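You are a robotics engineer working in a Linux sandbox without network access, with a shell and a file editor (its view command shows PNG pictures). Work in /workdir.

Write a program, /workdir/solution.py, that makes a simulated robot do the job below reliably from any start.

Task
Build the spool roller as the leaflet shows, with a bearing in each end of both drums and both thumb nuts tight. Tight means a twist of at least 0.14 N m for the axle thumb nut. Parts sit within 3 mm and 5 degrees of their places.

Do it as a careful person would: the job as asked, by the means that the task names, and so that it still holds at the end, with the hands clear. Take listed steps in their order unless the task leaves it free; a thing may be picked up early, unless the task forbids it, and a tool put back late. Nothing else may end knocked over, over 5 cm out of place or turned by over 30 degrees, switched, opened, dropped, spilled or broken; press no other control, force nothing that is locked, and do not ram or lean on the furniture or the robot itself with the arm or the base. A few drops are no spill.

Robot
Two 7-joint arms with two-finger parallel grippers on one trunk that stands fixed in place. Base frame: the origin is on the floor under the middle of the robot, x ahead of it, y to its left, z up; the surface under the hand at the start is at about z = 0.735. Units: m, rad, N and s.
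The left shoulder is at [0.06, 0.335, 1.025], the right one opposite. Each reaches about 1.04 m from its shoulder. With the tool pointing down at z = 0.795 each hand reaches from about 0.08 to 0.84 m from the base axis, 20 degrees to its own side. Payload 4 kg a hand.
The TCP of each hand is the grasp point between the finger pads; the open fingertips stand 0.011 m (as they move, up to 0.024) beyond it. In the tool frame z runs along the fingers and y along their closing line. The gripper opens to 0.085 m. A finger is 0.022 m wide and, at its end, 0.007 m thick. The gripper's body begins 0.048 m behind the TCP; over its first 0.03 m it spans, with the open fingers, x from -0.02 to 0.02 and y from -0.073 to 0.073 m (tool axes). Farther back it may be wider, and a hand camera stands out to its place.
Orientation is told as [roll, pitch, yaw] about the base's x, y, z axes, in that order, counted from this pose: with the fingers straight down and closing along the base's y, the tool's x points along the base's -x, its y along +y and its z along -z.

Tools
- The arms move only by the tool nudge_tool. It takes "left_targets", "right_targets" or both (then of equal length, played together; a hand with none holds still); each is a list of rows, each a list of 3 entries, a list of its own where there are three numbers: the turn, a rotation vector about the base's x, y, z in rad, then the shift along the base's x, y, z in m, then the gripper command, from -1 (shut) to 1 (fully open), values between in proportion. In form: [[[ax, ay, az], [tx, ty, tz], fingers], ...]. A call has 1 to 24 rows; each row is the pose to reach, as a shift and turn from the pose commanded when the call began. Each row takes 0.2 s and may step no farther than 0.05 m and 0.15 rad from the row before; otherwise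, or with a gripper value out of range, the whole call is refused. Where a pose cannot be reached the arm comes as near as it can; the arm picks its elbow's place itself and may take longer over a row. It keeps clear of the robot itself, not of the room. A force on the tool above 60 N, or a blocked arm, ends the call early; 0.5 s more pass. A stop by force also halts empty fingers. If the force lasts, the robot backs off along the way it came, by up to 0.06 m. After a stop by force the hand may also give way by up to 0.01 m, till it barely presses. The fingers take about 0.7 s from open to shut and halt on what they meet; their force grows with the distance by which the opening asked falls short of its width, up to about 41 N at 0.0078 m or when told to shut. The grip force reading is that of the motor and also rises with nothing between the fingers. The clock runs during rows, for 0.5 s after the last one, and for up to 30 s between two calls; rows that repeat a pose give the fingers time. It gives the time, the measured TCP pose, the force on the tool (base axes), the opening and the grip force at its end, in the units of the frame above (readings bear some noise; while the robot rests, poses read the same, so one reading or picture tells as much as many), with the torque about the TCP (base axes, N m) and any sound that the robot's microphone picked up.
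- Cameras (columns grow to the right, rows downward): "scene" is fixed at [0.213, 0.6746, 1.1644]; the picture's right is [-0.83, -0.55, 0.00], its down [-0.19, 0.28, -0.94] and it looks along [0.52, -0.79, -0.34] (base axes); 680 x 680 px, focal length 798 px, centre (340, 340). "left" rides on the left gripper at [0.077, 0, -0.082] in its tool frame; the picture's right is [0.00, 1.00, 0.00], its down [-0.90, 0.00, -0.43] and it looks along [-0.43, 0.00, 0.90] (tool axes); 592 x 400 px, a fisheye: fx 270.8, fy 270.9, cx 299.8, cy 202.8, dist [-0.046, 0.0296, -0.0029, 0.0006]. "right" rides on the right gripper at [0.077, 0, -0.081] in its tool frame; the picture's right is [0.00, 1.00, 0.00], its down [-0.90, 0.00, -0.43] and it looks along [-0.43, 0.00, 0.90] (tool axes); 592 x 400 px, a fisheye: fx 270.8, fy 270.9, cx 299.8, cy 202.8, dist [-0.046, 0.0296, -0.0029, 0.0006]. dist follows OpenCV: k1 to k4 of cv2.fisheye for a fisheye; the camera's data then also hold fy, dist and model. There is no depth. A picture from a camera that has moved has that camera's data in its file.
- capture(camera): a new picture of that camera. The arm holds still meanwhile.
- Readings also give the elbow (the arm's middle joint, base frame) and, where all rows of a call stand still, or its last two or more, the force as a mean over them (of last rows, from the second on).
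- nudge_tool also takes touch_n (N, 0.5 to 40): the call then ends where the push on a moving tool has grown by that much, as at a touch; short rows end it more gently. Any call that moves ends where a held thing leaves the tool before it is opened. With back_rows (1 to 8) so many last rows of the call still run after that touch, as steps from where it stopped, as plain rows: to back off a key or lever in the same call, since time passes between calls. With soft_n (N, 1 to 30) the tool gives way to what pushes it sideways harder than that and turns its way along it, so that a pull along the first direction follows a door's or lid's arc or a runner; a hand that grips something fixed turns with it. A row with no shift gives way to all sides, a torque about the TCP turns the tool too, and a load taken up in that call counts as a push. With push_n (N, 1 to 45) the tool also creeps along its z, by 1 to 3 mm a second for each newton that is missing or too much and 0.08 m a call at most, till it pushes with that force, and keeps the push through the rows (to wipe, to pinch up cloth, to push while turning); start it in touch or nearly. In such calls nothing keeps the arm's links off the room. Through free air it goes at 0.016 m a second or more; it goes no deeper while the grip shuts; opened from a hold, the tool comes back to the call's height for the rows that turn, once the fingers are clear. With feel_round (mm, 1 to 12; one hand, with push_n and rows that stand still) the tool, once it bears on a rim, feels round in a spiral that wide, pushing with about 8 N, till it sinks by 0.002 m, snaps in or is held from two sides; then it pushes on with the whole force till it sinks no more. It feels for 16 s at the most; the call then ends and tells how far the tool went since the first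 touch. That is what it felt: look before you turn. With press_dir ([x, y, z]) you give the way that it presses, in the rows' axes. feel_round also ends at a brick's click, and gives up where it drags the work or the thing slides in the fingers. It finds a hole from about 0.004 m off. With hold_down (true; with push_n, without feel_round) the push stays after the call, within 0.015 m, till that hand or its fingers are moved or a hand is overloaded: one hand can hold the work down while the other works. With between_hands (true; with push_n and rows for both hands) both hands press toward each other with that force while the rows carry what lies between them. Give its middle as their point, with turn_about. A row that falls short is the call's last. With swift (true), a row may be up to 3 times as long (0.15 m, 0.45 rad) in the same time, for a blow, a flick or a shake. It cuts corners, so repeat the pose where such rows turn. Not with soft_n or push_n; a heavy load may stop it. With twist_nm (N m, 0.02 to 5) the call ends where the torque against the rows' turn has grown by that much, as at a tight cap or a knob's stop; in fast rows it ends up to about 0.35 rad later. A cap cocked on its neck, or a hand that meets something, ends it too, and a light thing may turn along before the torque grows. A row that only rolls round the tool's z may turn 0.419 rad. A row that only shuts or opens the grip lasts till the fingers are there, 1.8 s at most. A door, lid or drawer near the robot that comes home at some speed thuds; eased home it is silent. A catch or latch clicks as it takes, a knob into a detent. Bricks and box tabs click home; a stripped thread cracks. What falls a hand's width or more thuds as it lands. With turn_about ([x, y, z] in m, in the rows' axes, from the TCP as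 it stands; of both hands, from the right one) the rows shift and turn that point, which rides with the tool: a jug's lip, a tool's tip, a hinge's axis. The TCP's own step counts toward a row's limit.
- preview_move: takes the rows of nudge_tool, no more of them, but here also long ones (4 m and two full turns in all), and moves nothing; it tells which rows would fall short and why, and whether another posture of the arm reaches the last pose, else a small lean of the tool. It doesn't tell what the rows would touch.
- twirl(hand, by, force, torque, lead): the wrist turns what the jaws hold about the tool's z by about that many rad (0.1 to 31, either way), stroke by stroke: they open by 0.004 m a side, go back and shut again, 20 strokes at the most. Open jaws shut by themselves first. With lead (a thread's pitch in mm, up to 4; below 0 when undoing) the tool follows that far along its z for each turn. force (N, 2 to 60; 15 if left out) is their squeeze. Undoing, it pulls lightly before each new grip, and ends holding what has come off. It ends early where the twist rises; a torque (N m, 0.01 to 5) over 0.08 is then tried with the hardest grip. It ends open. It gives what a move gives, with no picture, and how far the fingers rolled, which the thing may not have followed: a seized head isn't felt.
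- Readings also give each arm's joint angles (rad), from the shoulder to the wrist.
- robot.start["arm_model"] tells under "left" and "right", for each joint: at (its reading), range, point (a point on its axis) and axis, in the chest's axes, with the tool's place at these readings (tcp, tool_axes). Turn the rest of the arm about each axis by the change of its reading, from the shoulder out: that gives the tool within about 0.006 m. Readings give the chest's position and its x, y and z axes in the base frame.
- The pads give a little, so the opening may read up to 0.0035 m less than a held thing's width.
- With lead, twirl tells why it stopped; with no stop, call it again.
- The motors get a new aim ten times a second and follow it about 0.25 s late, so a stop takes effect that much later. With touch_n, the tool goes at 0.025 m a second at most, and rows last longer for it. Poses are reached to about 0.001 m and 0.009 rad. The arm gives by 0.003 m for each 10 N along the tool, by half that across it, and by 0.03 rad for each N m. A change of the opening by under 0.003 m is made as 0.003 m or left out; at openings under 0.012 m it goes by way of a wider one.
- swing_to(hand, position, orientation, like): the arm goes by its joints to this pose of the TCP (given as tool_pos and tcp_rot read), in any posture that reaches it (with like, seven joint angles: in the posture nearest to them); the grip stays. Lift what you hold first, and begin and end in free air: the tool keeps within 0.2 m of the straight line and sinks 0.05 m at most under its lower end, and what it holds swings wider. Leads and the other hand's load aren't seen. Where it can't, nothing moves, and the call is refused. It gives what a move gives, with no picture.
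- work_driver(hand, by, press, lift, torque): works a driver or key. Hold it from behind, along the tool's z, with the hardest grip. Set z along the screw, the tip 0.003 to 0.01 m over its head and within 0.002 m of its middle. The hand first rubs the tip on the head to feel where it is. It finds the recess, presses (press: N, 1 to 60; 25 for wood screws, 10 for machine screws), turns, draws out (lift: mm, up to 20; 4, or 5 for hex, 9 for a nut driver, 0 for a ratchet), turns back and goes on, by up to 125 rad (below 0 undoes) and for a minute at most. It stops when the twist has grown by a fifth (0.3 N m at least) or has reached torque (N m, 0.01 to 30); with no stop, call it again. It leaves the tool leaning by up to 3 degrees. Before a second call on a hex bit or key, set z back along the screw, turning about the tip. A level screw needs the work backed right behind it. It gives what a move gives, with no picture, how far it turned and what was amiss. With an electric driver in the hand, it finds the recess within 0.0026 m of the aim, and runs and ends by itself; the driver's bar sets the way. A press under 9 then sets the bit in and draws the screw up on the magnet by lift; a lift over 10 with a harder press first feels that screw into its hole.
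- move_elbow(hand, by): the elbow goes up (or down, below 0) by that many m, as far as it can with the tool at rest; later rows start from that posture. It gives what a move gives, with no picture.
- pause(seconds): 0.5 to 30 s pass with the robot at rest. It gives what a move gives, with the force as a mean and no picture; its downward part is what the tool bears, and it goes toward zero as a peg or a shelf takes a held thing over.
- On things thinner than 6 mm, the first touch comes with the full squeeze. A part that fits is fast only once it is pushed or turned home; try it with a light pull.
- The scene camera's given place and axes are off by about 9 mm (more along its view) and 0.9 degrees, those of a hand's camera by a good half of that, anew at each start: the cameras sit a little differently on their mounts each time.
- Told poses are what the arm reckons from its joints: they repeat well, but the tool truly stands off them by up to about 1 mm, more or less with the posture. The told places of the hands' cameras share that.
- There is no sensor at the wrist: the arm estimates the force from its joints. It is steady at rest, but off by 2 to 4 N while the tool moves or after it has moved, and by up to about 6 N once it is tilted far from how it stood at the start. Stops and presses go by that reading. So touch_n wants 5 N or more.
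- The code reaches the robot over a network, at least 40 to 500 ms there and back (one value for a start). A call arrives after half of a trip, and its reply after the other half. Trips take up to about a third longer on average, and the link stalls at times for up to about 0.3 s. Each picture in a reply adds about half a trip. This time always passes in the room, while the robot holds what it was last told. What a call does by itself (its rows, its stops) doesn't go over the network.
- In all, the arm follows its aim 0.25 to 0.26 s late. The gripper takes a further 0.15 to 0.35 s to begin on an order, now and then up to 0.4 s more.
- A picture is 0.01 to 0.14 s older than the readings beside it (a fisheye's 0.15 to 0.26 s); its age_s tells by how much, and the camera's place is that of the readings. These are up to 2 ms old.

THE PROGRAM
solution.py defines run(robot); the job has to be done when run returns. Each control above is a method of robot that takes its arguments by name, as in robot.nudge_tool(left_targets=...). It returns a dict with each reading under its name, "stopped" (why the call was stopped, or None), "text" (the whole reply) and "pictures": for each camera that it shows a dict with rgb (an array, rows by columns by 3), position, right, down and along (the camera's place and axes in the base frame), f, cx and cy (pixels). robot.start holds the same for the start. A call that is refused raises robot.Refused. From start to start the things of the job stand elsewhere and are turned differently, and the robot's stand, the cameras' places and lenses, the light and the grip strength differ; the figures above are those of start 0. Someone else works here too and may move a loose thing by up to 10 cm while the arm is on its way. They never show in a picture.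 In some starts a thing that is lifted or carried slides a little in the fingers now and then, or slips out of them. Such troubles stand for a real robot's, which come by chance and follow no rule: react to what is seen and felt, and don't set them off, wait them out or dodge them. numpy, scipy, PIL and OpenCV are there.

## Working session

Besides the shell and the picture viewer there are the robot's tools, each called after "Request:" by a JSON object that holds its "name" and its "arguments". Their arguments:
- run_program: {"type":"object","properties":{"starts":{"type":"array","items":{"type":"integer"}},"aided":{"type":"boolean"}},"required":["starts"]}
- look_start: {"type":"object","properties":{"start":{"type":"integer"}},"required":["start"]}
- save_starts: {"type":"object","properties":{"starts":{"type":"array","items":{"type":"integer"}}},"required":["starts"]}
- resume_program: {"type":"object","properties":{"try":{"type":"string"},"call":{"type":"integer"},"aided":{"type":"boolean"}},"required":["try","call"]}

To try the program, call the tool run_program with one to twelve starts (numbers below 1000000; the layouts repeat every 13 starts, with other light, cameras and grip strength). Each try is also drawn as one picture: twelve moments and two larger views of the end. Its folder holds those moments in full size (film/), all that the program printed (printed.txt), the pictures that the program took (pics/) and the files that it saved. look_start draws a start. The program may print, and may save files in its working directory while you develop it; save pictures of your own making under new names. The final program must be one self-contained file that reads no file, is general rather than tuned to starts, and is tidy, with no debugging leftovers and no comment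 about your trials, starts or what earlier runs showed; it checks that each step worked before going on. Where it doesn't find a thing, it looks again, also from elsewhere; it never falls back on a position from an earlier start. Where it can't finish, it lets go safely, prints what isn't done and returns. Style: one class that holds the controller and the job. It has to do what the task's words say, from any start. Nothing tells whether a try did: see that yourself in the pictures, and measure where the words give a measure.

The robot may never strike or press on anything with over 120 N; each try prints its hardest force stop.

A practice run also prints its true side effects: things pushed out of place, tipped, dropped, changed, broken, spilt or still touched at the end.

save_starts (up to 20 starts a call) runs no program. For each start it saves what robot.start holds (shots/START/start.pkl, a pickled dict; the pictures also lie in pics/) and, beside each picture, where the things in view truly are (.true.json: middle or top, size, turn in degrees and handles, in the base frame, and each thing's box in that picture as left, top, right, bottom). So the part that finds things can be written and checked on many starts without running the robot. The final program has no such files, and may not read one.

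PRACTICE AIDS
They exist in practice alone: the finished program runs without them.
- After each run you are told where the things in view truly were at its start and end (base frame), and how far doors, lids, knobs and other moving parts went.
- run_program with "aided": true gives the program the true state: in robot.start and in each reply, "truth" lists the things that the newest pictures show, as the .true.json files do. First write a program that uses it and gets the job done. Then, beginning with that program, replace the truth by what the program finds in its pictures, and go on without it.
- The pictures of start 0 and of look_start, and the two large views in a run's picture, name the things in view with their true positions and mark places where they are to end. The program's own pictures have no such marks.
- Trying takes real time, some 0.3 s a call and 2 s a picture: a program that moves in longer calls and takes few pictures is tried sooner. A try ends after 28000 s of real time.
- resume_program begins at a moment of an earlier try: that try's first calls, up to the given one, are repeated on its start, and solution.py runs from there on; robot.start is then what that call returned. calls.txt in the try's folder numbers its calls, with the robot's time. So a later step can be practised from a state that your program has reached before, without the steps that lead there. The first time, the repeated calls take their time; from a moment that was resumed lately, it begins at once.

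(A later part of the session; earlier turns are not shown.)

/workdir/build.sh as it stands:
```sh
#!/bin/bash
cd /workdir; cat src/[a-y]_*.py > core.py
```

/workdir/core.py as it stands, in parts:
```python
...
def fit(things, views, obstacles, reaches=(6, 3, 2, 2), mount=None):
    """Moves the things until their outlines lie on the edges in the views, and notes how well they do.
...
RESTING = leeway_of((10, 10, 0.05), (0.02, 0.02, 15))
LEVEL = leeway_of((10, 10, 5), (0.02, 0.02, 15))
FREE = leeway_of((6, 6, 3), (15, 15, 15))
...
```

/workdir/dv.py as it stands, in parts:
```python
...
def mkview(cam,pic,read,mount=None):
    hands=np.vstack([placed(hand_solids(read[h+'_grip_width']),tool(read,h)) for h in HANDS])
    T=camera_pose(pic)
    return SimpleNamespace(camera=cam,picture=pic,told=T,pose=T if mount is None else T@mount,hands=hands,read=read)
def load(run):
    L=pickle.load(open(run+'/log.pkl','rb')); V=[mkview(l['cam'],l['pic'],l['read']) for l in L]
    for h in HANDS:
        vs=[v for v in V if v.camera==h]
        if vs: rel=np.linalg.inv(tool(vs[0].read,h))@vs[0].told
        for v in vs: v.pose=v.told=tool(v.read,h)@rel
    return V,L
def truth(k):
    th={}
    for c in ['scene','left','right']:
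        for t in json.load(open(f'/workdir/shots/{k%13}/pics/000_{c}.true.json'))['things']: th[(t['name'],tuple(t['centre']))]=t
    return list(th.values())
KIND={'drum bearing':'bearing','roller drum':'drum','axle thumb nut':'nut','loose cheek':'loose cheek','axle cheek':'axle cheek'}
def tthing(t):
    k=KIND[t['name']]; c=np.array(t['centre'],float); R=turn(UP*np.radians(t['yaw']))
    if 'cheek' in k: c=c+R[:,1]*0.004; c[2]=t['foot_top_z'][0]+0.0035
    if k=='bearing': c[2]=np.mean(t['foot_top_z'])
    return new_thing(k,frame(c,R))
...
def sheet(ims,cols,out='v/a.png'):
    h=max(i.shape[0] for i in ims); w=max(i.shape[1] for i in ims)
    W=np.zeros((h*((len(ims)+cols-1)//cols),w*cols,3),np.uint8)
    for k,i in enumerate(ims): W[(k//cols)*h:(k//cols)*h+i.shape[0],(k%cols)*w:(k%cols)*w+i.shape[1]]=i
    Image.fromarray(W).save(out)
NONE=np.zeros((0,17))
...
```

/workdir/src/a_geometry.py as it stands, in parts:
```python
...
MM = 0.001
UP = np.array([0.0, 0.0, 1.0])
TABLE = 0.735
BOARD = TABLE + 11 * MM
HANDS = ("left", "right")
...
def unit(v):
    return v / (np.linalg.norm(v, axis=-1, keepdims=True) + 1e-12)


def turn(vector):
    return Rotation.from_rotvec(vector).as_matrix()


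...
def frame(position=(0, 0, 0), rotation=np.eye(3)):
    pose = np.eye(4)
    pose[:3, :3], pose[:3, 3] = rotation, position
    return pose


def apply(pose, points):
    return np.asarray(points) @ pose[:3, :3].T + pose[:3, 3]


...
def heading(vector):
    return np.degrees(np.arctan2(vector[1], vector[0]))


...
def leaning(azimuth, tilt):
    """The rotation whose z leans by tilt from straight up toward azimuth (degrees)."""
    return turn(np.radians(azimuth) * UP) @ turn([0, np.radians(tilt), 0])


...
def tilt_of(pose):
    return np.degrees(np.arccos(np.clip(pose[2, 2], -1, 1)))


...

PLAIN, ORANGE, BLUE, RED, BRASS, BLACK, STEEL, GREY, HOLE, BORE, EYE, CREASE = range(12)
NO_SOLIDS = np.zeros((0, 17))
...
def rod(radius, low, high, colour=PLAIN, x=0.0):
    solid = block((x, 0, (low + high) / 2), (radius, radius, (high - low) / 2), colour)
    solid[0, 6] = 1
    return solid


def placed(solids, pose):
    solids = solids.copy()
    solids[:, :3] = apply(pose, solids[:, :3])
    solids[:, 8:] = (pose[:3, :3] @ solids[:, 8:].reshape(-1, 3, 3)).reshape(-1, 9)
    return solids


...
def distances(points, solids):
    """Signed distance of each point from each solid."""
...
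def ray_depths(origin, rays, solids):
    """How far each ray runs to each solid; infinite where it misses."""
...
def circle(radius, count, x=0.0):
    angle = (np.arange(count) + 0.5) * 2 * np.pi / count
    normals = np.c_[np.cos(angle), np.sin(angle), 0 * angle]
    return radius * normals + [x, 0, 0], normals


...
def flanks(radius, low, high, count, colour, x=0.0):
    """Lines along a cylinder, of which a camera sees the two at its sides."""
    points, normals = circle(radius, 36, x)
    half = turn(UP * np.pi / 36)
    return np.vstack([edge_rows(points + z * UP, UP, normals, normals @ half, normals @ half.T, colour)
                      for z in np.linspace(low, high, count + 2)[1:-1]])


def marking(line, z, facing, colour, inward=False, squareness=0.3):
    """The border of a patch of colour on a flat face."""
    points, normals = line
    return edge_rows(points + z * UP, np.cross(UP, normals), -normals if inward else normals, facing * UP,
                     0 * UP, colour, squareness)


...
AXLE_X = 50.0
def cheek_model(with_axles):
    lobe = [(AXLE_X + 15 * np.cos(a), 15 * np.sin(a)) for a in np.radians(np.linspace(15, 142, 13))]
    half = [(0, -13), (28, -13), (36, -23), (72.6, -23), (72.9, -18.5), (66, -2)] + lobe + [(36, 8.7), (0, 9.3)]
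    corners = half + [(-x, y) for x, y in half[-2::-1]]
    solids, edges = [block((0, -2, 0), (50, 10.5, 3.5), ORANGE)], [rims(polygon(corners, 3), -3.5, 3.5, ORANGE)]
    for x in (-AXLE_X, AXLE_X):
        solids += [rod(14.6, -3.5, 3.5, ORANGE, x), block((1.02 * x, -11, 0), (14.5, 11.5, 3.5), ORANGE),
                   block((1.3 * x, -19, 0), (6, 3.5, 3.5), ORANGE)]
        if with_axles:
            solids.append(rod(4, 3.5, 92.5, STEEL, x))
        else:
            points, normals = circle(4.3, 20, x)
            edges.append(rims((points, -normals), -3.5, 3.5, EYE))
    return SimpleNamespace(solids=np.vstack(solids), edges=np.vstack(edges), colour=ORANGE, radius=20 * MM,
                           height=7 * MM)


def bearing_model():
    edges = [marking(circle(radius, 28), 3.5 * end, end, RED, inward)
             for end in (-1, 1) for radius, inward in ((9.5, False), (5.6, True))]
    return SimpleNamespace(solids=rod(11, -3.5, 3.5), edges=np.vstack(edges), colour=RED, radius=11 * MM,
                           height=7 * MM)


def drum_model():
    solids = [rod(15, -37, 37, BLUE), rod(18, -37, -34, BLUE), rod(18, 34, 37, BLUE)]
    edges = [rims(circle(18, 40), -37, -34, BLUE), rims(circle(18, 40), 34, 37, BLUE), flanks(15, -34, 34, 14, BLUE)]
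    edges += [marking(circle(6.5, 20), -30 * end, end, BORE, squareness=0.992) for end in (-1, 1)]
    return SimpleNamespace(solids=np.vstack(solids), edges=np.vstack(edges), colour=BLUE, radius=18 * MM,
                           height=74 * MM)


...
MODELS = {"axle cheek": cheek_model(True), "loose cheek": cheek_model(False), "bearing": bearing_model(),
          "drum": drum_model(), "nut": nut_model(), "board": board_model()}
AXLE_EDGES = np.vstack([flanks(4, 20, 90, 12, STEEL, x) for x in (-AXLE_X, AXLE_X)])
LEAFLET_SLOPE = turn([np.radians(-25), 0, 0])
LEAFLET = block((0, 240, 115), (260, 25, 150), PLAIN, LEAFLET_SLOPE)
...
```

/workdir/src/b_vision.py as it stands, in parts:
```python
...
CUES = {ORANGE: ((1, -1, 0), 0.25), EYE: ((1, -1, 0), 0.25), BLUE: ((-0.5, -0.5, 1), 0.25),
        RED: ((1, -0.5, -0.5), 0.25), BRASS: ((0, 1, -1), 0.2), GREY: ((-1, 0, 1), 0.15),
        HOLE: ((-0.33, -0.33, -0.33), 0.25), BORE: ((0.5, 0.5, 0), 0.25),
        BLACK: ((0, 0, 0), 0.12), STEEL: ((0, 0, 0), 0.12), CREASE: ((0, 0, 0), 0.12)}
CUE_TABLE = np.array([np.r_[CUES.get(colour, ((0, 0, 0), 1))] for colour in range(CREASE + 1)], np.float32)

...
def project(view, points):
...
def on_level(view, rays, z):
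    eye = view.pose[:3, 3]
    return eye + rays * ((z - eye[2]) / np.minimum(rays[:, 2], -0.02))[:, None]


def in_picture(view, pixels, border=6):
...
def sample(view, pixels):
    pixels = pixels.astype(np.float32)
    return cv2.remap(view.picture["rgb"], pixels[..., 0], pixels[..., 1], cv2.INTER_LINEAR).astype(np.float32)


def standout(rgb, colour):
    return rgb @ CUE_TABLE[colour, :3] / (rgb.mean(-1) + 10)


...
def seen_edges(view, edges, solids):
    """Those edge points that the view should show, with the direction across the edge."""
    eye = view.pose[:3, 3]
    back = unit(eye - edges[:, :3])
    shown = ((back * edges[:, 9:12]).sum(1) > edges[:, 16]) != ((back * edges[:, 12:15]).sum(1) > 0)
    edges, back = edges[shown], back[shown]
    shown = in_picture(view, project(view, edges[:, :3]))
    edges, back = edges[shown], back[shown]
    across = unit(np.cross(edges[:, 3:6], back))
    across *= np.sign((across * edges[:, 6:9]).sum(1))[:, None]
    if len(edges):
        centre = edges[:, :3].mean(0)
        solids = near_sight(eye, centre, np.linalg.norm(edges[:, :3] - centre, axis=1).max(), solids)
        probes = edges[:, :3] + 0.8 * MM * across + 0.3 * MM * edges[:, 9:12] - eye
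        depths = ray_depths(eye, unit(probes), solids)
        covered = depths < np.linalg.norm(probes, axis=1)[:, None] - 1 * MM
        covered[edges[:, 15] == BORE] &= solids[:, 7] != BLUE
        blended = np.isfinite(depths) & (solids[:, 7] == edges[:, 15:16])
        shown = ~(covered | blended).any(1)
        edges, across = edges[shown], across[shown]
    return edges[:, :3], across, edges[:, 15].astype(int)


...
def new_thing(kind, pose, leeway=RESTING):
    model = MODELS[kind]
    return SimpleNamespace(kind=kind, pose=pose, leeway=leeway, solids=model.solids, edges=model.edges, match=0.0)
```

View /workdir/v/a.png

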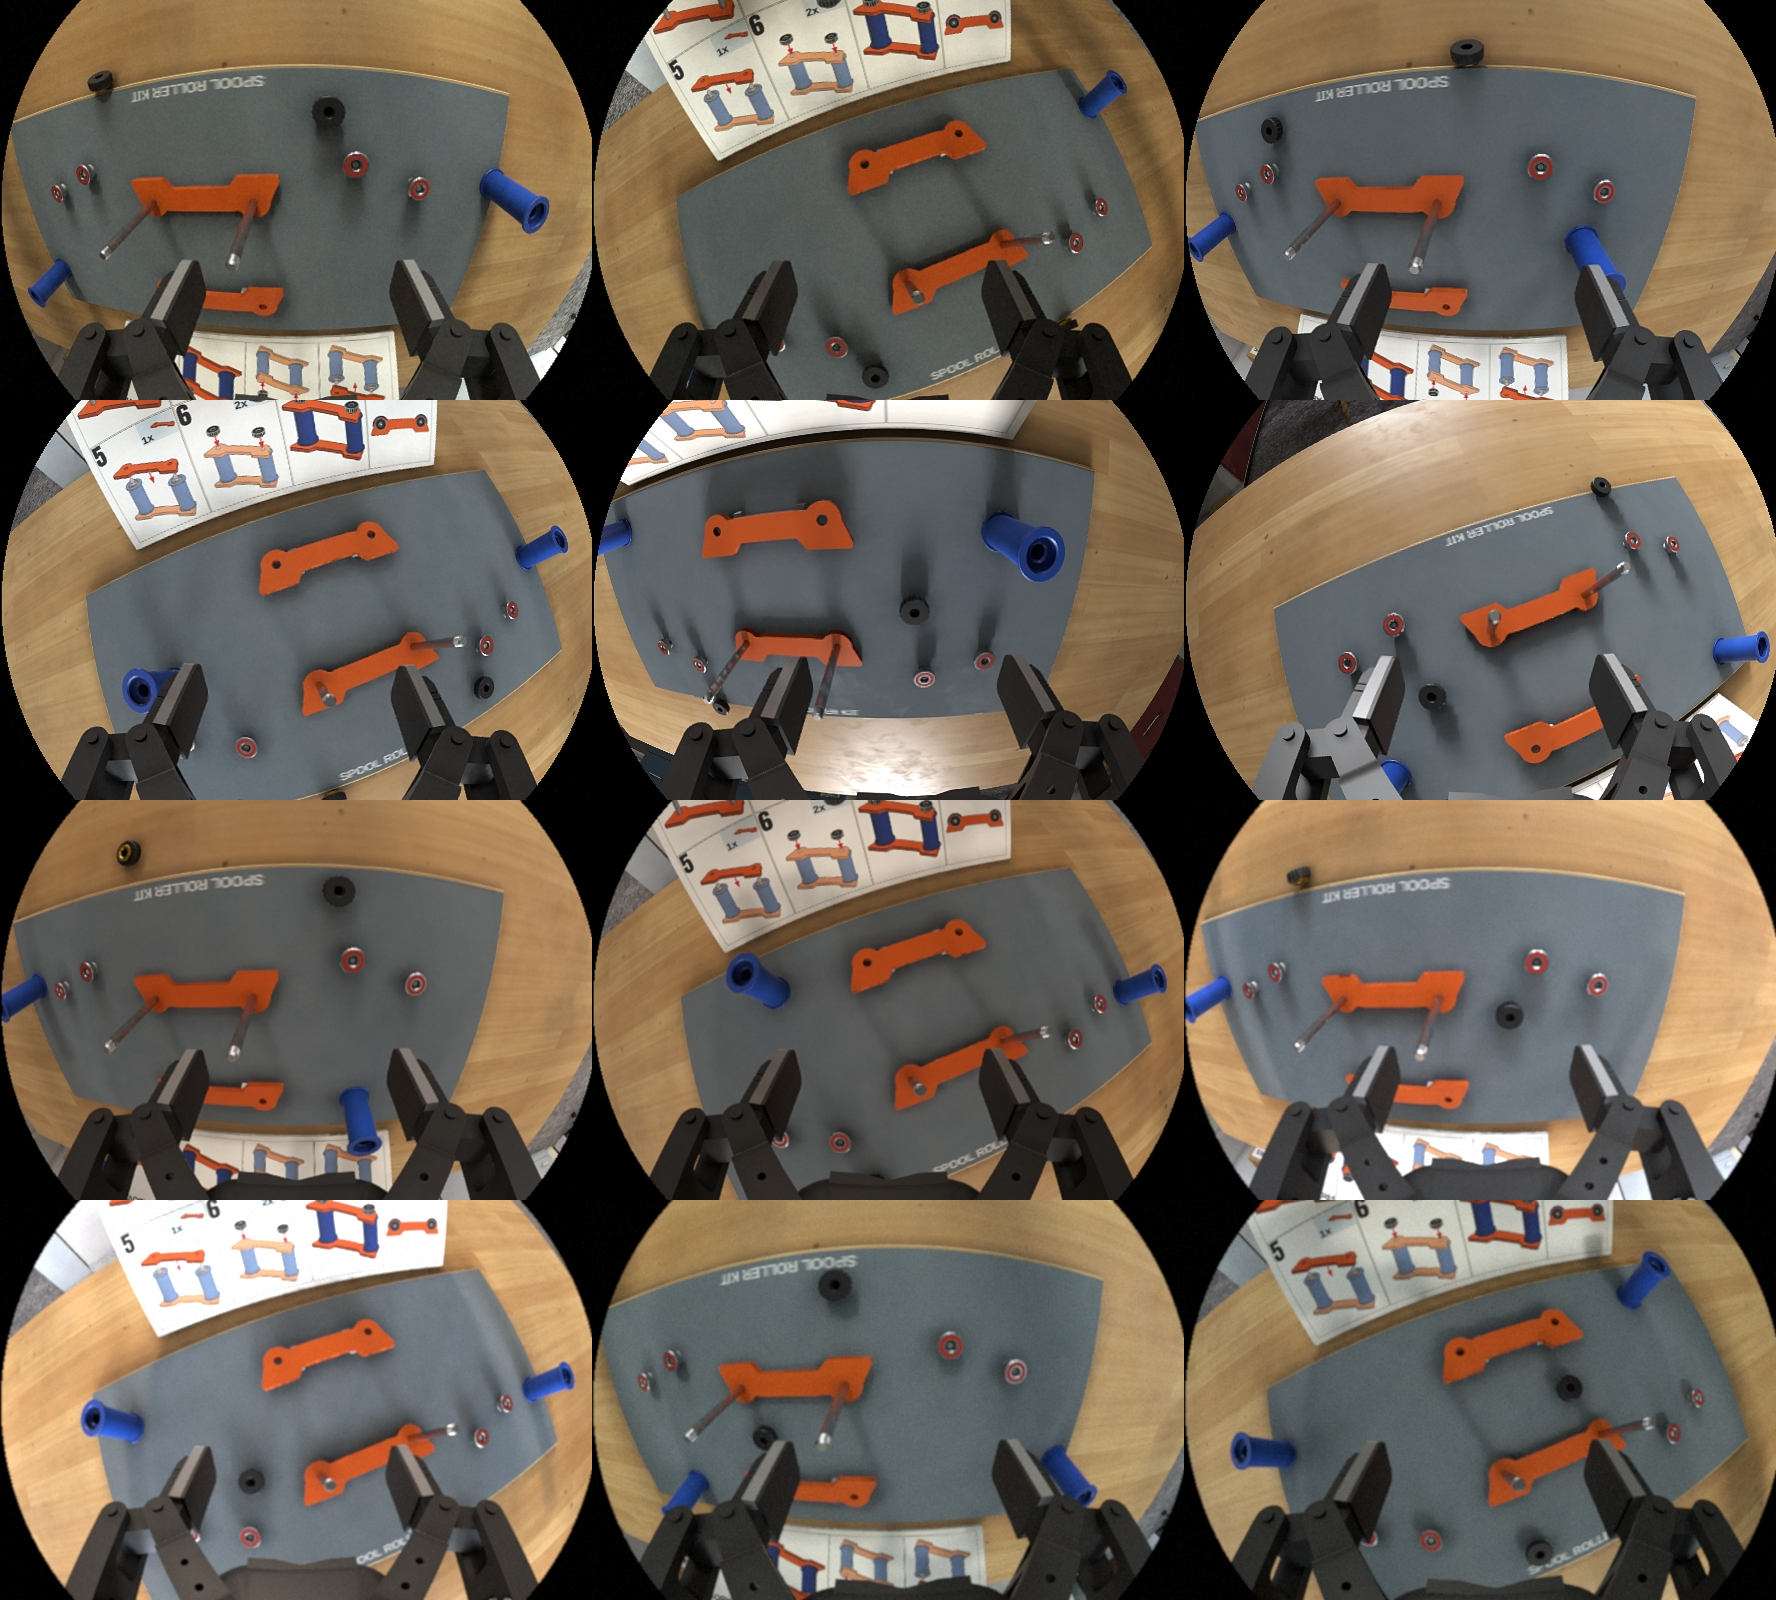

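```bash
cd /workdir && python - <<'E'
import re
s=open('src/a_geometry.py').read()
s=s.replace("PLAIN, ORANGE, BLUE, RED, BRASS, BLACK, STEEL, GREY, HOLE, BORE, EYE, CREASE = range(12)","PLAIN, ORANGE, BLUE, RED, BRASS, BLACK, STEEL, GREY, HOLE, EYE = range(10)")
s=s.replace("((9.5, False), (5.6, True))","((9.3, False), (6.1, True))")
s=s.replace("""    edges += [marking(circle(6.5, 20), -30 * end, end, BORE, squareness=0.992) for end in (-1, 1)]\n""","")
open('src/a_geometry.py','w').write(s)
s=open('src/b_vision.py').read()
s=s.replace("""HOLE: ((-0.33, -0.33, -0.33), 0.25), BORE: ((0.5, 0.5, 0), 0.25),
        BLACK: ((0, 0, 0), 0.12), STEEL: ((0, 0, 0), 0.12), CREASE: ((0, 0, 0), 0.12)}""","""HOLE: ((-0.33, -0.33, -0.33), 0.25), BLACK: ((0, 0, 0), 0.12), STEEL: ((0, 0, 0), 0.12),
        PLAIN: ((0, 0, 0), 0.12)}""")
s=s.replace("CUE_TABLE = np.array([np.r_[CUES.get(colour, ((0, 0, 0), 1))] for colour in range(CREASE + 1)], np.float32)","CUE_TABLE = np.array([np.r_[CUES[colour]] for colour in sorted(CUES)], np.float32)")
s=s.replace("""        covered[edges[:, 15] == BORE] &= solids[:, 7] != BLUE\n""","")
open('src/b_vision.py','w').write(s)
E
cat > src/c_finding.py <<'E'


# ---------------------------------------------------------------- finding things

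def unhidden(view, points, solids):
    eye = view.pose[:3, 3]
    depths = ray_depths(eye, unit(points - eye), solids).min(1, initial=np.inf)
    return in_picture(view, project(view, points)) & (depths > np.linalg.norm(points - eye, axis=1))


def find_board(views):
    """The board's pose, with its y toward the leaflet, from where the table's wood shows round it."""
    cell = 10 * MM
    grid = np.stack(np.meshgrid(np.arange(0.15, 1.15, cell), np.arange(-0.7, 0.7, cell), BOARD, indexing="ij"), -1)
    grid = grid[:, :, 0]
    seen, wood = np.zeros((2,) + grid.shape[:2], np.float32)
    for view in views:
        shown = unhidden(view, grid.reshape(-1, 3), view.hands).reshape(seen.shape)
        rgb = sample(view, project(view, grid))
        seen += shown
        wood += shown & (standout(rgb, GREY) < -0.25) & (standout(rgb, ORANGE) < 0.55)
    bare = np.where(wood > 0, -2, np.minimum(seen, 1)).astype(np.float32)
    wood /= np.maximum(seen, 1)
    offsets = np.stack(np.meshgrid(*[np.arange(-42, 43) * cell] * 2, indexing="ij"), -1)
    trials = []
    for angle in np.radians(np.arange(0, 180, 2)):
        axes = turn(angle * UP)
        beyond = (np.abs(offsets @ axes[:2, :2]) - [0.3, 0.15]).max(-1)
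        inside, band = (beyond < 0).astype(np.float32), (np.abs(beyond - 0.02) < 0.02).astype(np.float32)
        score = sum(cv2.filter2D(field, -1, mask / mask.sum(), borderType=cv2.BORDER_CONSTANT)
                    for field, mask in ((bare, inside), (wood, band)))
        trials.append((score.max(), frame(grid.reshape(-1, 3)[score.argmax()], axes)))
    score, pose = max(trials, key=lambda trial: trial[0])
    local = apply(np.linalg.inv(pose), grid)
    strips = [(np.abs(local[..., 0]) < 0.17) & (np.abs(local[..., 1] - side * 0.24) < 0.06) for side in (1, -1)]
    near, far = (wood[strip & (seen > 0)].sum() / ((seen[strip] > 0).sum() + 20) for strip in strips)
    board = new_thing("board", pose if near < far else pose @ frame(rotation=turn(np.pi * UP)))
    board.match = score
    return board
E
./build.sh; cat > t10.py <<'E'
from dv import *
for k in list(range(15))+[17,19,20,1304]+['runs/012_start%d'%i for i in (26,27,30,32,33,37)]:
    s=pickle.load(open(f'shots/{k}/start.pkl' if isinstance(k,int) else k+'/start.pkl','rb'))
    V=[mkview(c,p,s) for c,p in s['pictures'].items()]
    t=time.time(); b=find_board(V); sc=b.match; p=b.pose.copy()
    print(k,round(sc,2),p[:2,3],round(heading(p[:3,1])),round(time.time()-t,2))
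E
python t10.py
```

```text
0 1.15 [0.69 0.03] 0 0.7
1 1.48 [0.7  0.01] 0 0.65
2 1.34 [0.7  0.02] 0 0.65
3 1.33 [0.7  0.01] 0 0.66
4 0.99 [ 0.7  -0.05] 180 0.66
5 1.4 [0.7  0.02] 0 0.68
6 1.22 [0.71 0.02] 0 0.59
7 1.5 [0.7  0.02] 0 0.72
8 1.15 [0.7  0.03] 0 0.75
9 1.34 [0.69 0.02] 0 0.66
10 1.43 [0.7  0.03] 0 0.62
11 1.42 [ 0.65 -0.02] 0 0.63
12 1.49 [0.7  0.03] 0 0.66
13 1.51 [0.7  0.02] 0 0.64
14 1.35 [0.69 0.02] 0 0.62
17 1.31 [ 0.69 -0.06] 180 0.77
19 1.23 [0.7  0.02] 0 0.68
20 1.34 [0.7  0.02] 0 0.58
1304 1.13 [ 0.7  -0.07] 180 0.7
runs/012_start26 1.26 [0.71 0.02] 0 0.74
runs/012_start27 1.4 [0.7  0.03] 0 0.68
runs/012_start30 1.13 [ 0.7  -0.08] 180 0.63
runs/012_start32 1.48 [0.7  0.02] 0 0.62
runs/012_start33 1.35 [0.72 0.01] 0 0.7
runs/012_start37 1.53 [ 0.66 -0.04] 0 0.7
```

```bash
cd /workdir && python - <<'E'
s=open('src/a_geometry.py').read()
s=s.replace("""            solids.append(rod(4, 3.5, 92.5, STEEL, x))
""","""            solids.append(rod(4, 3.5, 92.5, STEEL, x))
            edges.append(flanks(4, 20, 88, 10, STEEL, x))
""")
s=s.replace("AXLE_EDGES = np.vstack([flanks(4, 20, 90, 12, STEEL, x) for x in (-AXLE_X, AXLE_X)])\n","")
open('src/a_geometry.py','w').write(s)
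E
cat >> src/c_finding.py <<'E'


def floor_under(board, point):
    return BOARD if (np.abs(apply(np.linalg.inv(board.pose), point)[:2]) < [0.3, 0.15]).all() else TABLE


def patches(view, colour):
    """For each patch of the colour: the ray through its middle, and the heading of its length."""
    cell = 2 * MM
    grid = np.stack(np.meshgrid(np.arange(0.25, 1.05, cell), np.arange(-0.6, 0.6, cell), BOARD + 15 * MM,
                                indexing="ij"), -1)[:, :, 0]
    pixels = project(view, grid)
    rgb = cv2.GaussianBlur(sample(view, pixels), (0, 0), 0.6)
    shown = in_picture(view, pixels) & (np.linalg.norm(grid - view.pose[:3, 3], axis=2) < 0.42)
    red, green, blue = np.moveaxis(rgb / (rgb.mean(2, keepdims=True) + 10), 2, 0)
    if colour == BLACK:
        dark = -np.log(rgb.max(2) + 10)
        spot = cv2.GaussianBlur(dark, (0, 0), 3) - cv2.GaussianBlur(dark, (0, 0), 9)
        mask, least = (spot > 0.12) & (spot >= cv2.dilate(spot, np.ones((13, 13)))), 1
    else:
        mask, least = {ORANGE: (red - green > 0.55, 120), BLUE: (2 * blue - red - green > 0.9, 80),
                       RED: ((red - green > 0.25) & (red - green > 2.5 * (green - blue)), 6)}[colour]
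    mask = cv2.morphologyEx((mask & shown).astype(np.uint8), cv2.MORPH_CLOSE, np.ones((5, 5)))
    count, labels = cv2.connectedComponents(mask)
    for label in range(1, count):
        points = grid[labels == label]
        if least <= len(points) <= 40 * least:
            middle = points.mean(0)
            length = np.linalg.eigh((points - middle).T @ (points - middle))[1][:, -1]
            yield unit(middle - view.pose[:3, 3]), heading(length)


def resting_ways(kind, length):
    """How a part may lie: its rotation, the height of its middle above the floor, and its leeway."""
    model = MODELS[kind]
    flat, lying = model.height / 2, model.radius
    if kind == "axle cheek":
        return [(leaning(length + flip, 0), flat, RESTING) for flip in (0, 180)]
    if kind == "loose cheek":
        return [(leaning(length + flip, 0), flat + 5 * MM, LEVEL) for flip in (0, 180)]
    if kind == "drum":
        return [(np.eye(3), flat, RESTING), (leaning(length, 90), lying, RESTING)]
    if kind == "bearing":
        return [(np.eye(3), flat + 4 * MM, LEVEL)] + [(leaning(a, 90), lying, RESTING) for a in range(0, 180, 30)]
    return ([(leaning(0, tilt), flat, RESTING) for tilt in (0, 180)]
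            + [(leaning(a, tilt), lying, FREE) for a in range(0, 360, 30) for tilt in (55, 95)])


def evidence(thing):
    return thing.matched.sum() - 0.5 * thing.expected.sum()


def all_solids(things):
    return np.vstack([NO_SOLIDS] + [placed(thing.solids, thing.pose) for thing in things])


def identify(model, view, ray, length, views, board, obstacles):
    """The thing that explains a patch of colour best."""
    trials = []
    for rotation, height, leeway in resting_ways(model.kind, length):
        floor = floor_under(board, on_level(view, ray[None], BOARD + height)[0])
        middle = on_level(view, ray[None], floor + height)[0]
        for slide in (0, -0.02, 0.02) if "cheek" in model.kind else (0,):
            trial = new_thing(model.kind, frame(middle + slide * rotation[:, 0], rotation), leeway)
            trial.solids, trial.edges = model.solids, model.edges
            fit([trial], [view], obstacles, (10, 6, 3, 2) if "cheek" in model.kind else (6, 3, 2))
            trials.append(trial)
    trials = sorted(trials, key=evidence)[-6:]
    for trial in trials:
        fit([trial], views, obstacles, (5, 3, 2, 2))
    return max(trials, key=evidence)


def convincing(thing):
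    steel = thing.matched[:, STEEL].sum() / (thing.expected[:, STEEL].sum() + 1)
    bare_axles = thing.expected[:, STEEL].sum() > 15
    return thing.match > 0.5 and (steel > 0.3 or not bare_axles)


def find_things(model, views, board, known):
    """Things like the model that the views show, besides those known; the clearest first."""
    found = []
    leaflet = placed(LEAFLET, board.pose)
    for view in views[::-1]:
        for ray, length in patches(view, MODELS[model.kind].colour):
            obstacles = all_solids(known + found)
            if unhidden(view, on_level(view, ray[None], BOARD + 3 * MM), np.vstack([obstacles, view.hands, leaflet]))[0]:
                thing = identify(model, view, ray, length, views, board, obstacles)
                if convincing(thing) and distances(thing.pose[None, :3, 3], obstacles).min(initial=1) > 5 * MM:
                    found.append(thing)
                elif DEBUG: DEBUG.append(thing)
    return sorted(found, key=evidence, reverse=True)
DEBUG=[]
E
./build.sh; cat > t11.py <<'E'
from dv import *
import sys
M=pickle.load(open('mounts.pkl','rb'))
for k in (26,27,30,32,33,37):
    V,L=load(f'runs/012_start{k}')
    s=pickle.load(open(f'runs/012_start{k}/start.pkl','rb'))
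    b=find_board([mkview(c,p,s) for c,p in s['pictures'].items()])
    vs=[]
    for h in HANDS:
        w=[v for v in V if v.camera==h][:6]
        for v in w: v.pose=v.pose@M[(k,h)]
        vs+=[w[0],w[3],w[4],w[5]]
    fit([b],vs,NONE,(25,12,6,3,2))
    print('==',k,b.pose[:3,3],heading(b.pose[:3,1]),b.match)
    known=[]; T=[t for t in truth(k) if t['name'] in KIND]
    for kind in ('axle cheek','loose cheek','drum','bearing','nut'):
        core.DEBUG[:]=[None]
        t0=time.time(); F=find_things(new_thing(kind,np.eye(4)),vs,b,known); known+=F
        print(kind,'%.1fs'%(time.time()-t0),'rejected',len(core.DEBUG)-1,np.round(sorted([t.match for t in core.DEBUG[1:]])[-3:],2))
        for f in F:
            t=min([t for t in T if KIND[t['name']]==kind],key=lambda t:np.linalg.norm(t['centre']-f.pose[:3,3]))
            print('    %.2f ev %.0f'%(f.match,evidence(f)),'err',np.round((f.pose-tthing(t).pose)[:3,3]*1e3,1),'tilt %.0f / %d az %.0f yaw %.0f'%(tilt_of(f.pose),t['tilt'],heading(f.pose[:3,2]),heading(f.pose[:3,0])), 'steel %.2f'%(f.matched[:,STEEL].sum()/(f.expected[:,STEEL].sum()+1)) if kind[0]=='a' else '')
E
python t11.py
```

```text
== 26 [0.707  0.0204 0.7459] 0.14194175734573206 0.7763399230059304
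axle cheek 5.6s rejected 8 [0.47 0.47 0.48]
    0.89 ev 481 err [-0.8  0.9 -0. ] tilt 0 / 0 az 165 yaw -90 steel 0.75
loose cheek 1.0s rejected 0 []
    0.84 ev 351 err [-0.7  1.1 -0.6] tilt 0 / 0 az 118 yaw -90 
drum 0.9s rejected 2 [0.03 0.09]
    0.95 ev 211 err [-0.1  0.8 -0. ] tilt 0 / 0 az 139 yaw -6 
    0.93 ev 190 err [-1.2  1.4 -0. ] tilt 0 / 0 az -63 yaw 2 
bearing 2.0s rejected 3 [0.13 0.18 0.35]
    0.92 ev 189 err [-0.2  0.5 -0.1] tilt 0 / 0 az 65 yaw 0 
    0.89 ev 158 err [-0.1  0.5  0.1] tilt 0 / 0 az 92 yaw 0 
    0.83 ev 143 err [-0.4  1.2 -0.2] tilt 0 / 0 az -80 yaw 0 
    0.71 ev 87 err [-0.4  1.3 -0.3] tilt 0 / 0 az -74 yaw 0 
nut 66.6s rejected 158 [0.46 0.58 0.72]
    0.83 ev 111 err [-0.2  0.4 -0. ] tilt 0 / 0 az 112 yaw -2 
    0.77 ev 76 err [ 0.9  0.1 -0.9] tilt 61 / 61 az 168 yaw 149 
== 27 [0.7064 0.0182 0.7459] 0.06614983102054209 0.8077227859413851
axle cheek 5.8s rejected 8 [0.48 0.5  0.5 ]
    0.92 ev 506 err [-0.6 -0.3  0. ] tilt 0 / 0 az 33 yaw -90 steel 0.82
loose cheek 1.2s rejected 0 []
    0.86 ev 359 err [-0.7 -0.1  0.1] tilt 0 / 0 az 100 yaw -90 
drum 0.9s rejected 0 []
    0.93 ev 230 err [-1.   0.2  0. ] tilt 0 / 0 az -89 yaw 1 
    0.95 ev 205 err [ 0.3 -0.4  0. ] tilt 0 / 0 az 100 yaw -8 
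bearing 1.6s rejected 0 []
    0.95 ev 201 err [-0.2 -0.5  0.3] tilt 0 / 0 az 74 yaw 0 
    0.91 ev 165 err [-0.  -0.4  0.4] tilt 0 / 0 az 89 yaw -0 
    0.87 ev 156 err [-0.6 -0.2  0.3] tilt 0 / 0 az -100 yaw 0 
    0.75 ev 92 err [-0.4 -0.1  0.1] tilt 0 / 0 az -89 yaw -0 
nut 68.6s rejected 163 [0.48 0.49 0.6 ]
    0.89 ev 121 err [-0.4 -0.6 -0. ] tilt 0 / 0 az 148 yaw -6 
    0.80 ev 92 err [-0.3 -0.7  0.1] tilt 51 / 51 az -179 yaw 144 
== 30 [ 0.695  -0.0711  0.7459] -179.9210668211862 0.7453373901146731
axle cheek 5.5s rejected 7 [0.54 0.55 0.56]
    0.89 ev 475 err [ 1.2 -0.  -0. ] tilt 0 / 0 az 28 yaw 90 steel 0.80
loose cheek 1.1s rejected 0 []
    0.89 ev 316 err [ 0.7 -0.  -0.8] tilt 0 / 0 az 4 yaw 90 
drum 0.6s rejected 0 []
    0.91 ev 162 err [1.  0.7 0. ] tilt 0 / 0 az -51 yaw 5 
    0.91 ev 114 err [ 0.5 -0.4 -0. ] tilt 0 / 0 az 53 yaw 4 
bearing 1.8s rejected 4 [0.29 0.32 0.59]
    0.92 ev 193 err [ 0.7  0.7 -0.8] tilt 0 / 0 az -110 yaw -0 
    0.92 ev 193 err [ 1.  -0.5 -0.4] tilt 0 / 0 az 119 yaw -0 
    0.87 ev 171 err [ 0.5  0.9 -0.6] tilt 0 / 0 az -108 yaw -0 
    0.85 ev 143 err [ 0.8 -0.6 -0.2] tilt 0 / 0 az 96 yaw -0 
nut 48.4s rejected 131 [0.56 0.8  0.84]
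    0.83 ev 152 err [ 0.6  0.2 -0. ] tilt 0 / 0 az 29 yaw -3 
    0.51 ev 7 err [-0.4 -0.3  0.2] tilt 44 / 0 az -9 yaw 2 
== 32 [0.7062 0.0177 0.7459] 0.1032413007442366 0.7648214710294085
axle cheek 4.7s rejected 8 [0.51 0.51 0.52]
    0.92 ev 509 err [-0.3  0.4 -0. ] tilt 0 / 0 az -148 yaw -90 steel 0.80
loose cheek 0.9s rejected 0 []
    0.87 ev 368 err [-0.2  0.6  0.3] tilt 0 / 0 az -115 yaw -90 
drum 0.6s rejected 0 []
    0.93 ev 209 err [-0.8  0.8  0. ] tilt 0 / 0 az -145 yaw 9 
    0.96 ev 195 err [ 0.  0. -0.] tilt 0 / 0 az 88 yaw -8 
bearing 1.3s rejected 0 []
    0.91 ev 173 err [-0.   0.3  0.2] tilt 0 / 0 az 92 yaw 0 
    0.88 ev 137 err [0.1 0.2 0.2] tilt 0 / 0 az 88 yaw -0 
    0.76 ev 111 err [-0.4  0.2  0.3] tilt 0 / 0 az -102 yaw -0 
    0.56 ev 25 err [-0.5  0.3  0. ] tilt 0 / 0 az -121 yaw -0 
nut 41.7s rejected 130 [0.82 0.82 0.82]
    0.82 ev 120 err [-0.7 -0.2  0. ] tilt 180 / 180 az -65 yaw -177 
    0.88 ev 101 err [-0.6  0.1  0. ] tilt 0 / 0 az 102 yaw -6 
== 33 [0.7075 0.0172 0.7459] 0.05195104904713838 0.7798395528693848
axle cheek 5.3s rejected 8 [0.49 0.5  0.5 ]
    0.88 ev 461 err [ 0.  -0.4 -0. ] tilt 0 / 0 az 180 yaw -90 steel 0.71
loose cheek 0.9s rejected 0 []
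    0.87 ev 372 err [-0.1 -0.2 -0. ] tilt 0 / 0 az 156 yaw -90 
drum 0.8s rejected 0 []
    0.95 ev 197 err [-0.2 -0.3  0. ] tilt 0 / 0 az -152 yaw -2 
    0.95 ev 194 err [ 0.1 -0.9  0. ] tilt 0 / 0 az 160 yaw 9 
bearing 2.2s rejected 4 [0.33 0.37 0.78]
    0.89 ev 166 err [ 0.4 -0.7  0.5] tilt 0 / 0 az -75 yaw 0 
    0.86 ev 155 err [ 0.1 -0.6  0.4] tilt 0 / 0 az 87 yaw 0 
    0.83 ev 134 err [ 0.3 -0.9  0.5] tilt 0 / 0 az -84 yaw 0 
    0.79 ev 103 err [ 0.1 -0.6  0.2] tilt 0 / 0 az 91 yaw 0 
nut 54.7s rejected 130 [0.46 0.54 0.83]
    0.90 ev 184 err [ 0.3 -0.8 -0. ] tilt 0 / 0 az 142 yaw 9 
    0.82 ev 83 err [ 0.6 -0.5 -0.2] tilt 87 / 90 az -172 yaw -153 
    0.53 ev 13 err [311.9 -85.7   6. ] tilt 53 / 90 az -0 yaw -1 
    0.51 ev 5 err [ 165.3 -256.1    1.8] tilt 50 / 0 az 1 yaw -52 
    0.51 ev 4 err [ 311.5 -110.6    5.5] tilt 54 / 90 az -0 yaw 28 
== 37 [ 0.6578 -0.0315  0.7459] 0.050736830490007795 0.7687722051182319
axle cheek 6.0s rejected 8 [0.51 0.52 0.52]
    0.92 ev 501 err [0.2 0.  0. ] tilt 0 / 0 az -173 yaw -90 steel 0.87
loose cheek 1.1s rejected 0 []
    0.86 ev 360 err [0.4 0.1 0.1] tilt 0 / 0 az -82 yaw -90 
drum 0.9s rejected 1 [0.2]
    0.96 ev 222 err [0.4 0.3 0. ] tilt 0 / 0 az -151 yaw 4 
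    0.92 ev 188 err [0.7 0.3 0. ] tilt 0 / 0 az -135 yaw -4 
bearing 3.3s rejected 10 [0.54 0.55 0.59]
    0.88 ev 154 err [ 0.3 -0.2  0.5] tilt 0 / 0 az 114 yaw 0 
    0.87 ev 150 err [ 1.  -0.2  0.3] tilt 0 / 0 az -72 yaw -0 
    0.81 ev 108 err [ 0.4 -0.1  0.6] tilt 0 / 0 az 106 yaw -0 
    0.74 ev 94 err [ 1.1 -0.3  0.2] tilt 0 / 0 az -73 yaw 0 
nut 55.9s rejected 137 [0.42 0.44 0.47]
    0.91 ev 174 err [0.5 0.1 0. ] tilt 0 / 0 az -72 yaw 4 
    0.88 ev 138 err [ 0.6 -0.1  0. ] tilt 0 / 0 az -173 yaw 0 
```

```bash
cd /workdir && python - <<'E'
s=open('src/c_finding.py').read()
a=s.index("def patches(view, colour):"); b=s.index("def resting_ways")
s=s[:a]+'''def colour_strength(rgb, colour):
    """How strongly a top view shows the colour: from 1 on it counts."""
    red, green, blue = np.moveaxis(rgb / (rgb.mean(2, keepdims=True) + 10), 2, 0)
    if colour == BLACK:
        dark = -np.log(rgb.max(2) + 10)
        return (cv2.GaussianBlur(dark, (0, 0), 2.5) - cv2.GaussianBlur(dark, (0, 0), 9)) / 0.16
    return np.clip({ORANGE: (red - green) / 0.5, BLUE: (2 * blue - red - green) / 0.9,
                    RED: np.minimum(red - green, 3 * (red + 2 * blue - 3 * green)) / 0.2}[colour], 0, 2)


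def patches(views, colour, blockers):
    """The middle and lengthwise heading of each patch of the colour that the views agree on."""
    level, least, most = {ORANGE: (10, 100, 2500), BLUE: (30, 80, 2500), RED: (10, 8, 200), BLACK: (6, 12, 500)}[colour]
    grid = np.stack(np.meshgrid(np.arange(0.25, 1.05, 2 * MM), np.arange(-0.6, 0.6, 2 * MM), BOARD + level * MM,
                                indexing="ij"), -1)[:, :, 0]
    total, seen = np.zeros((2,) + grid.shape[:2])
    for view in views:
        coarse = grid[1::3, 1::3]
        shown = np.linalg.norm(coarse - view.pose[:3, 3], axis=2) < 0.42
        shown[shown] = unhidden(view, coarse[shown], np.vstack([view.hands, blockers]))
        shown = cv2.erode(cv2.resize(shown.astype(np.float32), grid.shape[1::-1]), np.ones((3, 3)))
        weight = shown / np.linalg.norm(grid - view.pose[:3, 3], axis=2) ** 2
        total += weight * colour_strength(cv2.GaussianBlur(sample(view, project(view, grid)), (0, 0), 0.6), colour)
        seen += weight
    strength = total / (seen + 1)
    count, labels = cv2.connectedComponents(cv2.morphologyEx(np.uint8(strength > 0.8), cv2.MORPH_CLOSE, np.ones((4, 4))))
    for label in range(1, count):
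        points, weights = grid[labels == label], np.maximum(strength[labels == label], 0) ** 3
        if least <= len(points) <= most:
            middle = weights @ points / weights.sum()
            yield middle, heading(np.linalg.eigh((points - middle).T @ (points - middle))[1][:, -1])


'''+s[b:]
a=s.index("def identify("); b=s.index("def convincing")
s=s[:a]+'''def identify(model, point, length, views, board, obstacles):
    """The way of lying that explains best what the views show at the point."""
    views = [view for view in views if in_picture(view, project(view, point))]
    view = min(views, key=lambda view: np.linalg.norm(point - view.pose[:3, 3])
               + 1 - unhidden(view, point + MM * circle(8, 6)[0], np.vstack([view.hands, obstacles])).mean())
    ray, long, trials = unit(point - view.pose[:3, 3])[None], "cheek" in model.kind, []
    for rotation, height, leeway in resting_ways(model.kind, length):
        middle = on_level(view, ray, floor_under(board, point) + height)[0]
        for slide in (0, -0.02, 0.02) if long else (0,):
            trial = new_thing(model.kind, frame(middle + slide * rotation[:, 0], rotation), leeway)
            trial.solids, trial.edges = model.solids, model.edges
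            fit([trial], [view], obstacles, (10, 6, 3, 2) if long else (6, 3, 2))
            trials.append(trial)
    trials = sorted(trials, key=evidence)[-8:]
    for trial in trials:
        fit([trial], views, obstacles, (5, 3, 2, 2))
    return max(trials, key=evidence)


'''+s[b:]
a=s.index("def find_things(")
s=s[:a]+'''def find_things(model, views, board, known):
    """Things like the model that the views show, besides those known; the clearest first."""
    found = []
    blockers = np.vstack([all_solids(known), placed(LEAFLET, board.pose)])
    for point, length in patches(views, MODELS[model.kind].colour, blockers):
        obstacles = all_solids(known + found)
        thing = identify(model, point, length, views, board, obstacles)
        if convincing(thing) and distances(thing.pose[None, :3, 3], obstacles).min(initial=1) > 5 * MM:
            found.append(thing)
        elif DEBUG: DEBUG.append(thing)
    return sorted(found, key=evidence, reverse=True)
DEBUG=[]
'''
open('src/c_finding.py','w').write(s)
E
./build.sh; python t11.py | grep -v "^    0.[789].*tilt 0 / 0"
```

```text
== 26 [0.707  0.0204 0.7459] 0.14194175734573206 0.7763399230059304
axle cheek 1.9s rejected 1 [0.47]
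loose cheek 2.3s rejected 1 [0.9]
drum 1.5s rejected 0 []
    0.61 ev 49 err [ -2.   11.8 -11. ] tilt 0 / 0 az 146 yaw 2 
bearing 2.8s rejected 4 [0.43 0.45 0.6 ]
nut 6.8s rejected 15 [0.3  0.31 0.37]
    0.80 ev 95 err [-0.3  1.3 -0.6] tilt 7 / 0 az -109 yaw -95 
    0.76 ev 74 err [ 0.9  0.1 -0.9] tilt 61 / 61 az 169 yaw -178 
== 27 [0.7064 0.0182 0.7459] 0.06614983102054209 0.8077227859413851
axle cheek 3.0s rejected 3 [0.   0.01 0.47]
loose cheek 2.9s rejected 3 [0.  0.  0.9]
drum 1.6s rejected 0 []
bearing 2.8s rejected 1 [0.36]
nut 12.5s rejected 21 [0.37 0.42 0.58]
    0.81 ev 93 err [-0.4 -0.8  0.1] tilt 51 / 51 az -178 yaw -176 
== 30 [ 0.695  -0.0711  0.7459] -179.9210668211862 0.7453373901146731
axle cheek 2.3s rejected 1 [0.54]
loose cheek 2.3s rejected 1 [0.85]
drum 1.5s rejected 0 []
bearing 2.4s rejected 0 []
nut 5.2s rejected 10 [0.28 0.28 0.31]
    0.86 ev 163 err [ 0.4  0.6 -0.9] tilt 5 / 0 az 29 yaw -18 
== 32 [0.7062 0.0177 0.7459] 0.1032413007442366 0.7648214710294085
axle cheek 1.6s rejected 1 [0.5]
loose cheek 1.9s rejected 1 [0.91]
drum 1.3s rejected 0 []
bearing 2.8s rejected 2 [0.34 0.57]
    0.56 ev 27 err [-0.5  0.2  0.1] tilt 0 / 0 az -110 yaw -0 
nut 9.2s rejected 18 [0.43 0.51 0.62]
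    0.52 ev 9 err [1.4 1.7 2.1] tilt 67 / 180 az 106 yaw 120 
== 33 [0.7075 0.0172 0.7459] 0.05195104904713838 0.7798395528693848
axle cheek 2.6s rejected 1 [0.49]
loose cheek 2.6s rejected 1 [0.9]
drum 1.7s rejected 0 []
bearing 3.4s rejected 2 [0.4 0.6]
nut 11.8s rejected 16 [0.26 0.28 0.71]
    0.90 ev 184 err [ 0.4 -0.8  0. ] tilt 3 / 0 az 173 yaw -156 
    0.82 ev 82 err [ 0.5 -0.5 -0.2] tilt 86 / 90 az -172 yaw 175 
== 37 [ 0.6578 -0.0315  0.7459] 0.050736830490007795 0.7687722051182319
axle cheek 2.2s rejected 1 [0.5]
loose cheek 2.2s rejected 1 [0.89]
drum 1.4s rejected 0 []
bearing 2.2s rejected 0 []
nut 12.5s rejected 18 [0.32 0.37 0.57]
```

```bash
cd /workdir && python - <<'E'
s=open('src/c_finding.py').read()
s=s.replace("""        dark = -np.log(rgb.max(2) + 10)
        return (cv2.GaussianBlur(dark, (0, 0), 2.5) - cv2.GaussianBlur(dark, (0, 0), 9)) / 0.16
""","""        disc = cv2.getStructuringElement(cv2.MORPH_ELLIPSE, (25, 25))
        return cv2.GaussianBlur(cv2.morphologyEx(np.log(rgb[..., 2] + 10), cv2.MORPH_BLACKHAT, disc), (0, 0), 2) / 0.3
""")
open('src/c_finding.py','w').write(s)
E
./build.sh; cat > t12.py <<'E'
from dv import *
import sys
M=pickle.load(open('mounts.pkl','rb'))
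ims=[]
for k in (26,27,30,32,33,37):
    V,L=load(f'runs/012_start{k}')
    for h in HANDS:
        w=[v for v in V if v.camera==h][:6]
        v=w[5] if h=='right' else w[0]; v.pose=v.pose@M[(k,h)]
        grid = np.stack(np.meshgrid(np.arange(0.45, 0.9, 2 * MM), np.arange(-0.3, 0.3, 2 * MM), BOARD + 6 * MM,indexing="ij"), -1)[:, :, 0]
        rgb=cv2.GaussianBlur(sample(v,project(v,grid)),(0,0),0.6)
        st=colour_strength(rgb,BLACK)
        g=np.repeat(np.clip(st*80,0,255)[...,None],3,2); g[st>0.8,2]=0
        ims+=[rgb.astype(np.uint8),g.astype(np.uint8)]
sheet(ims,4)
E
python t12.py
```

```text
(no output)
```

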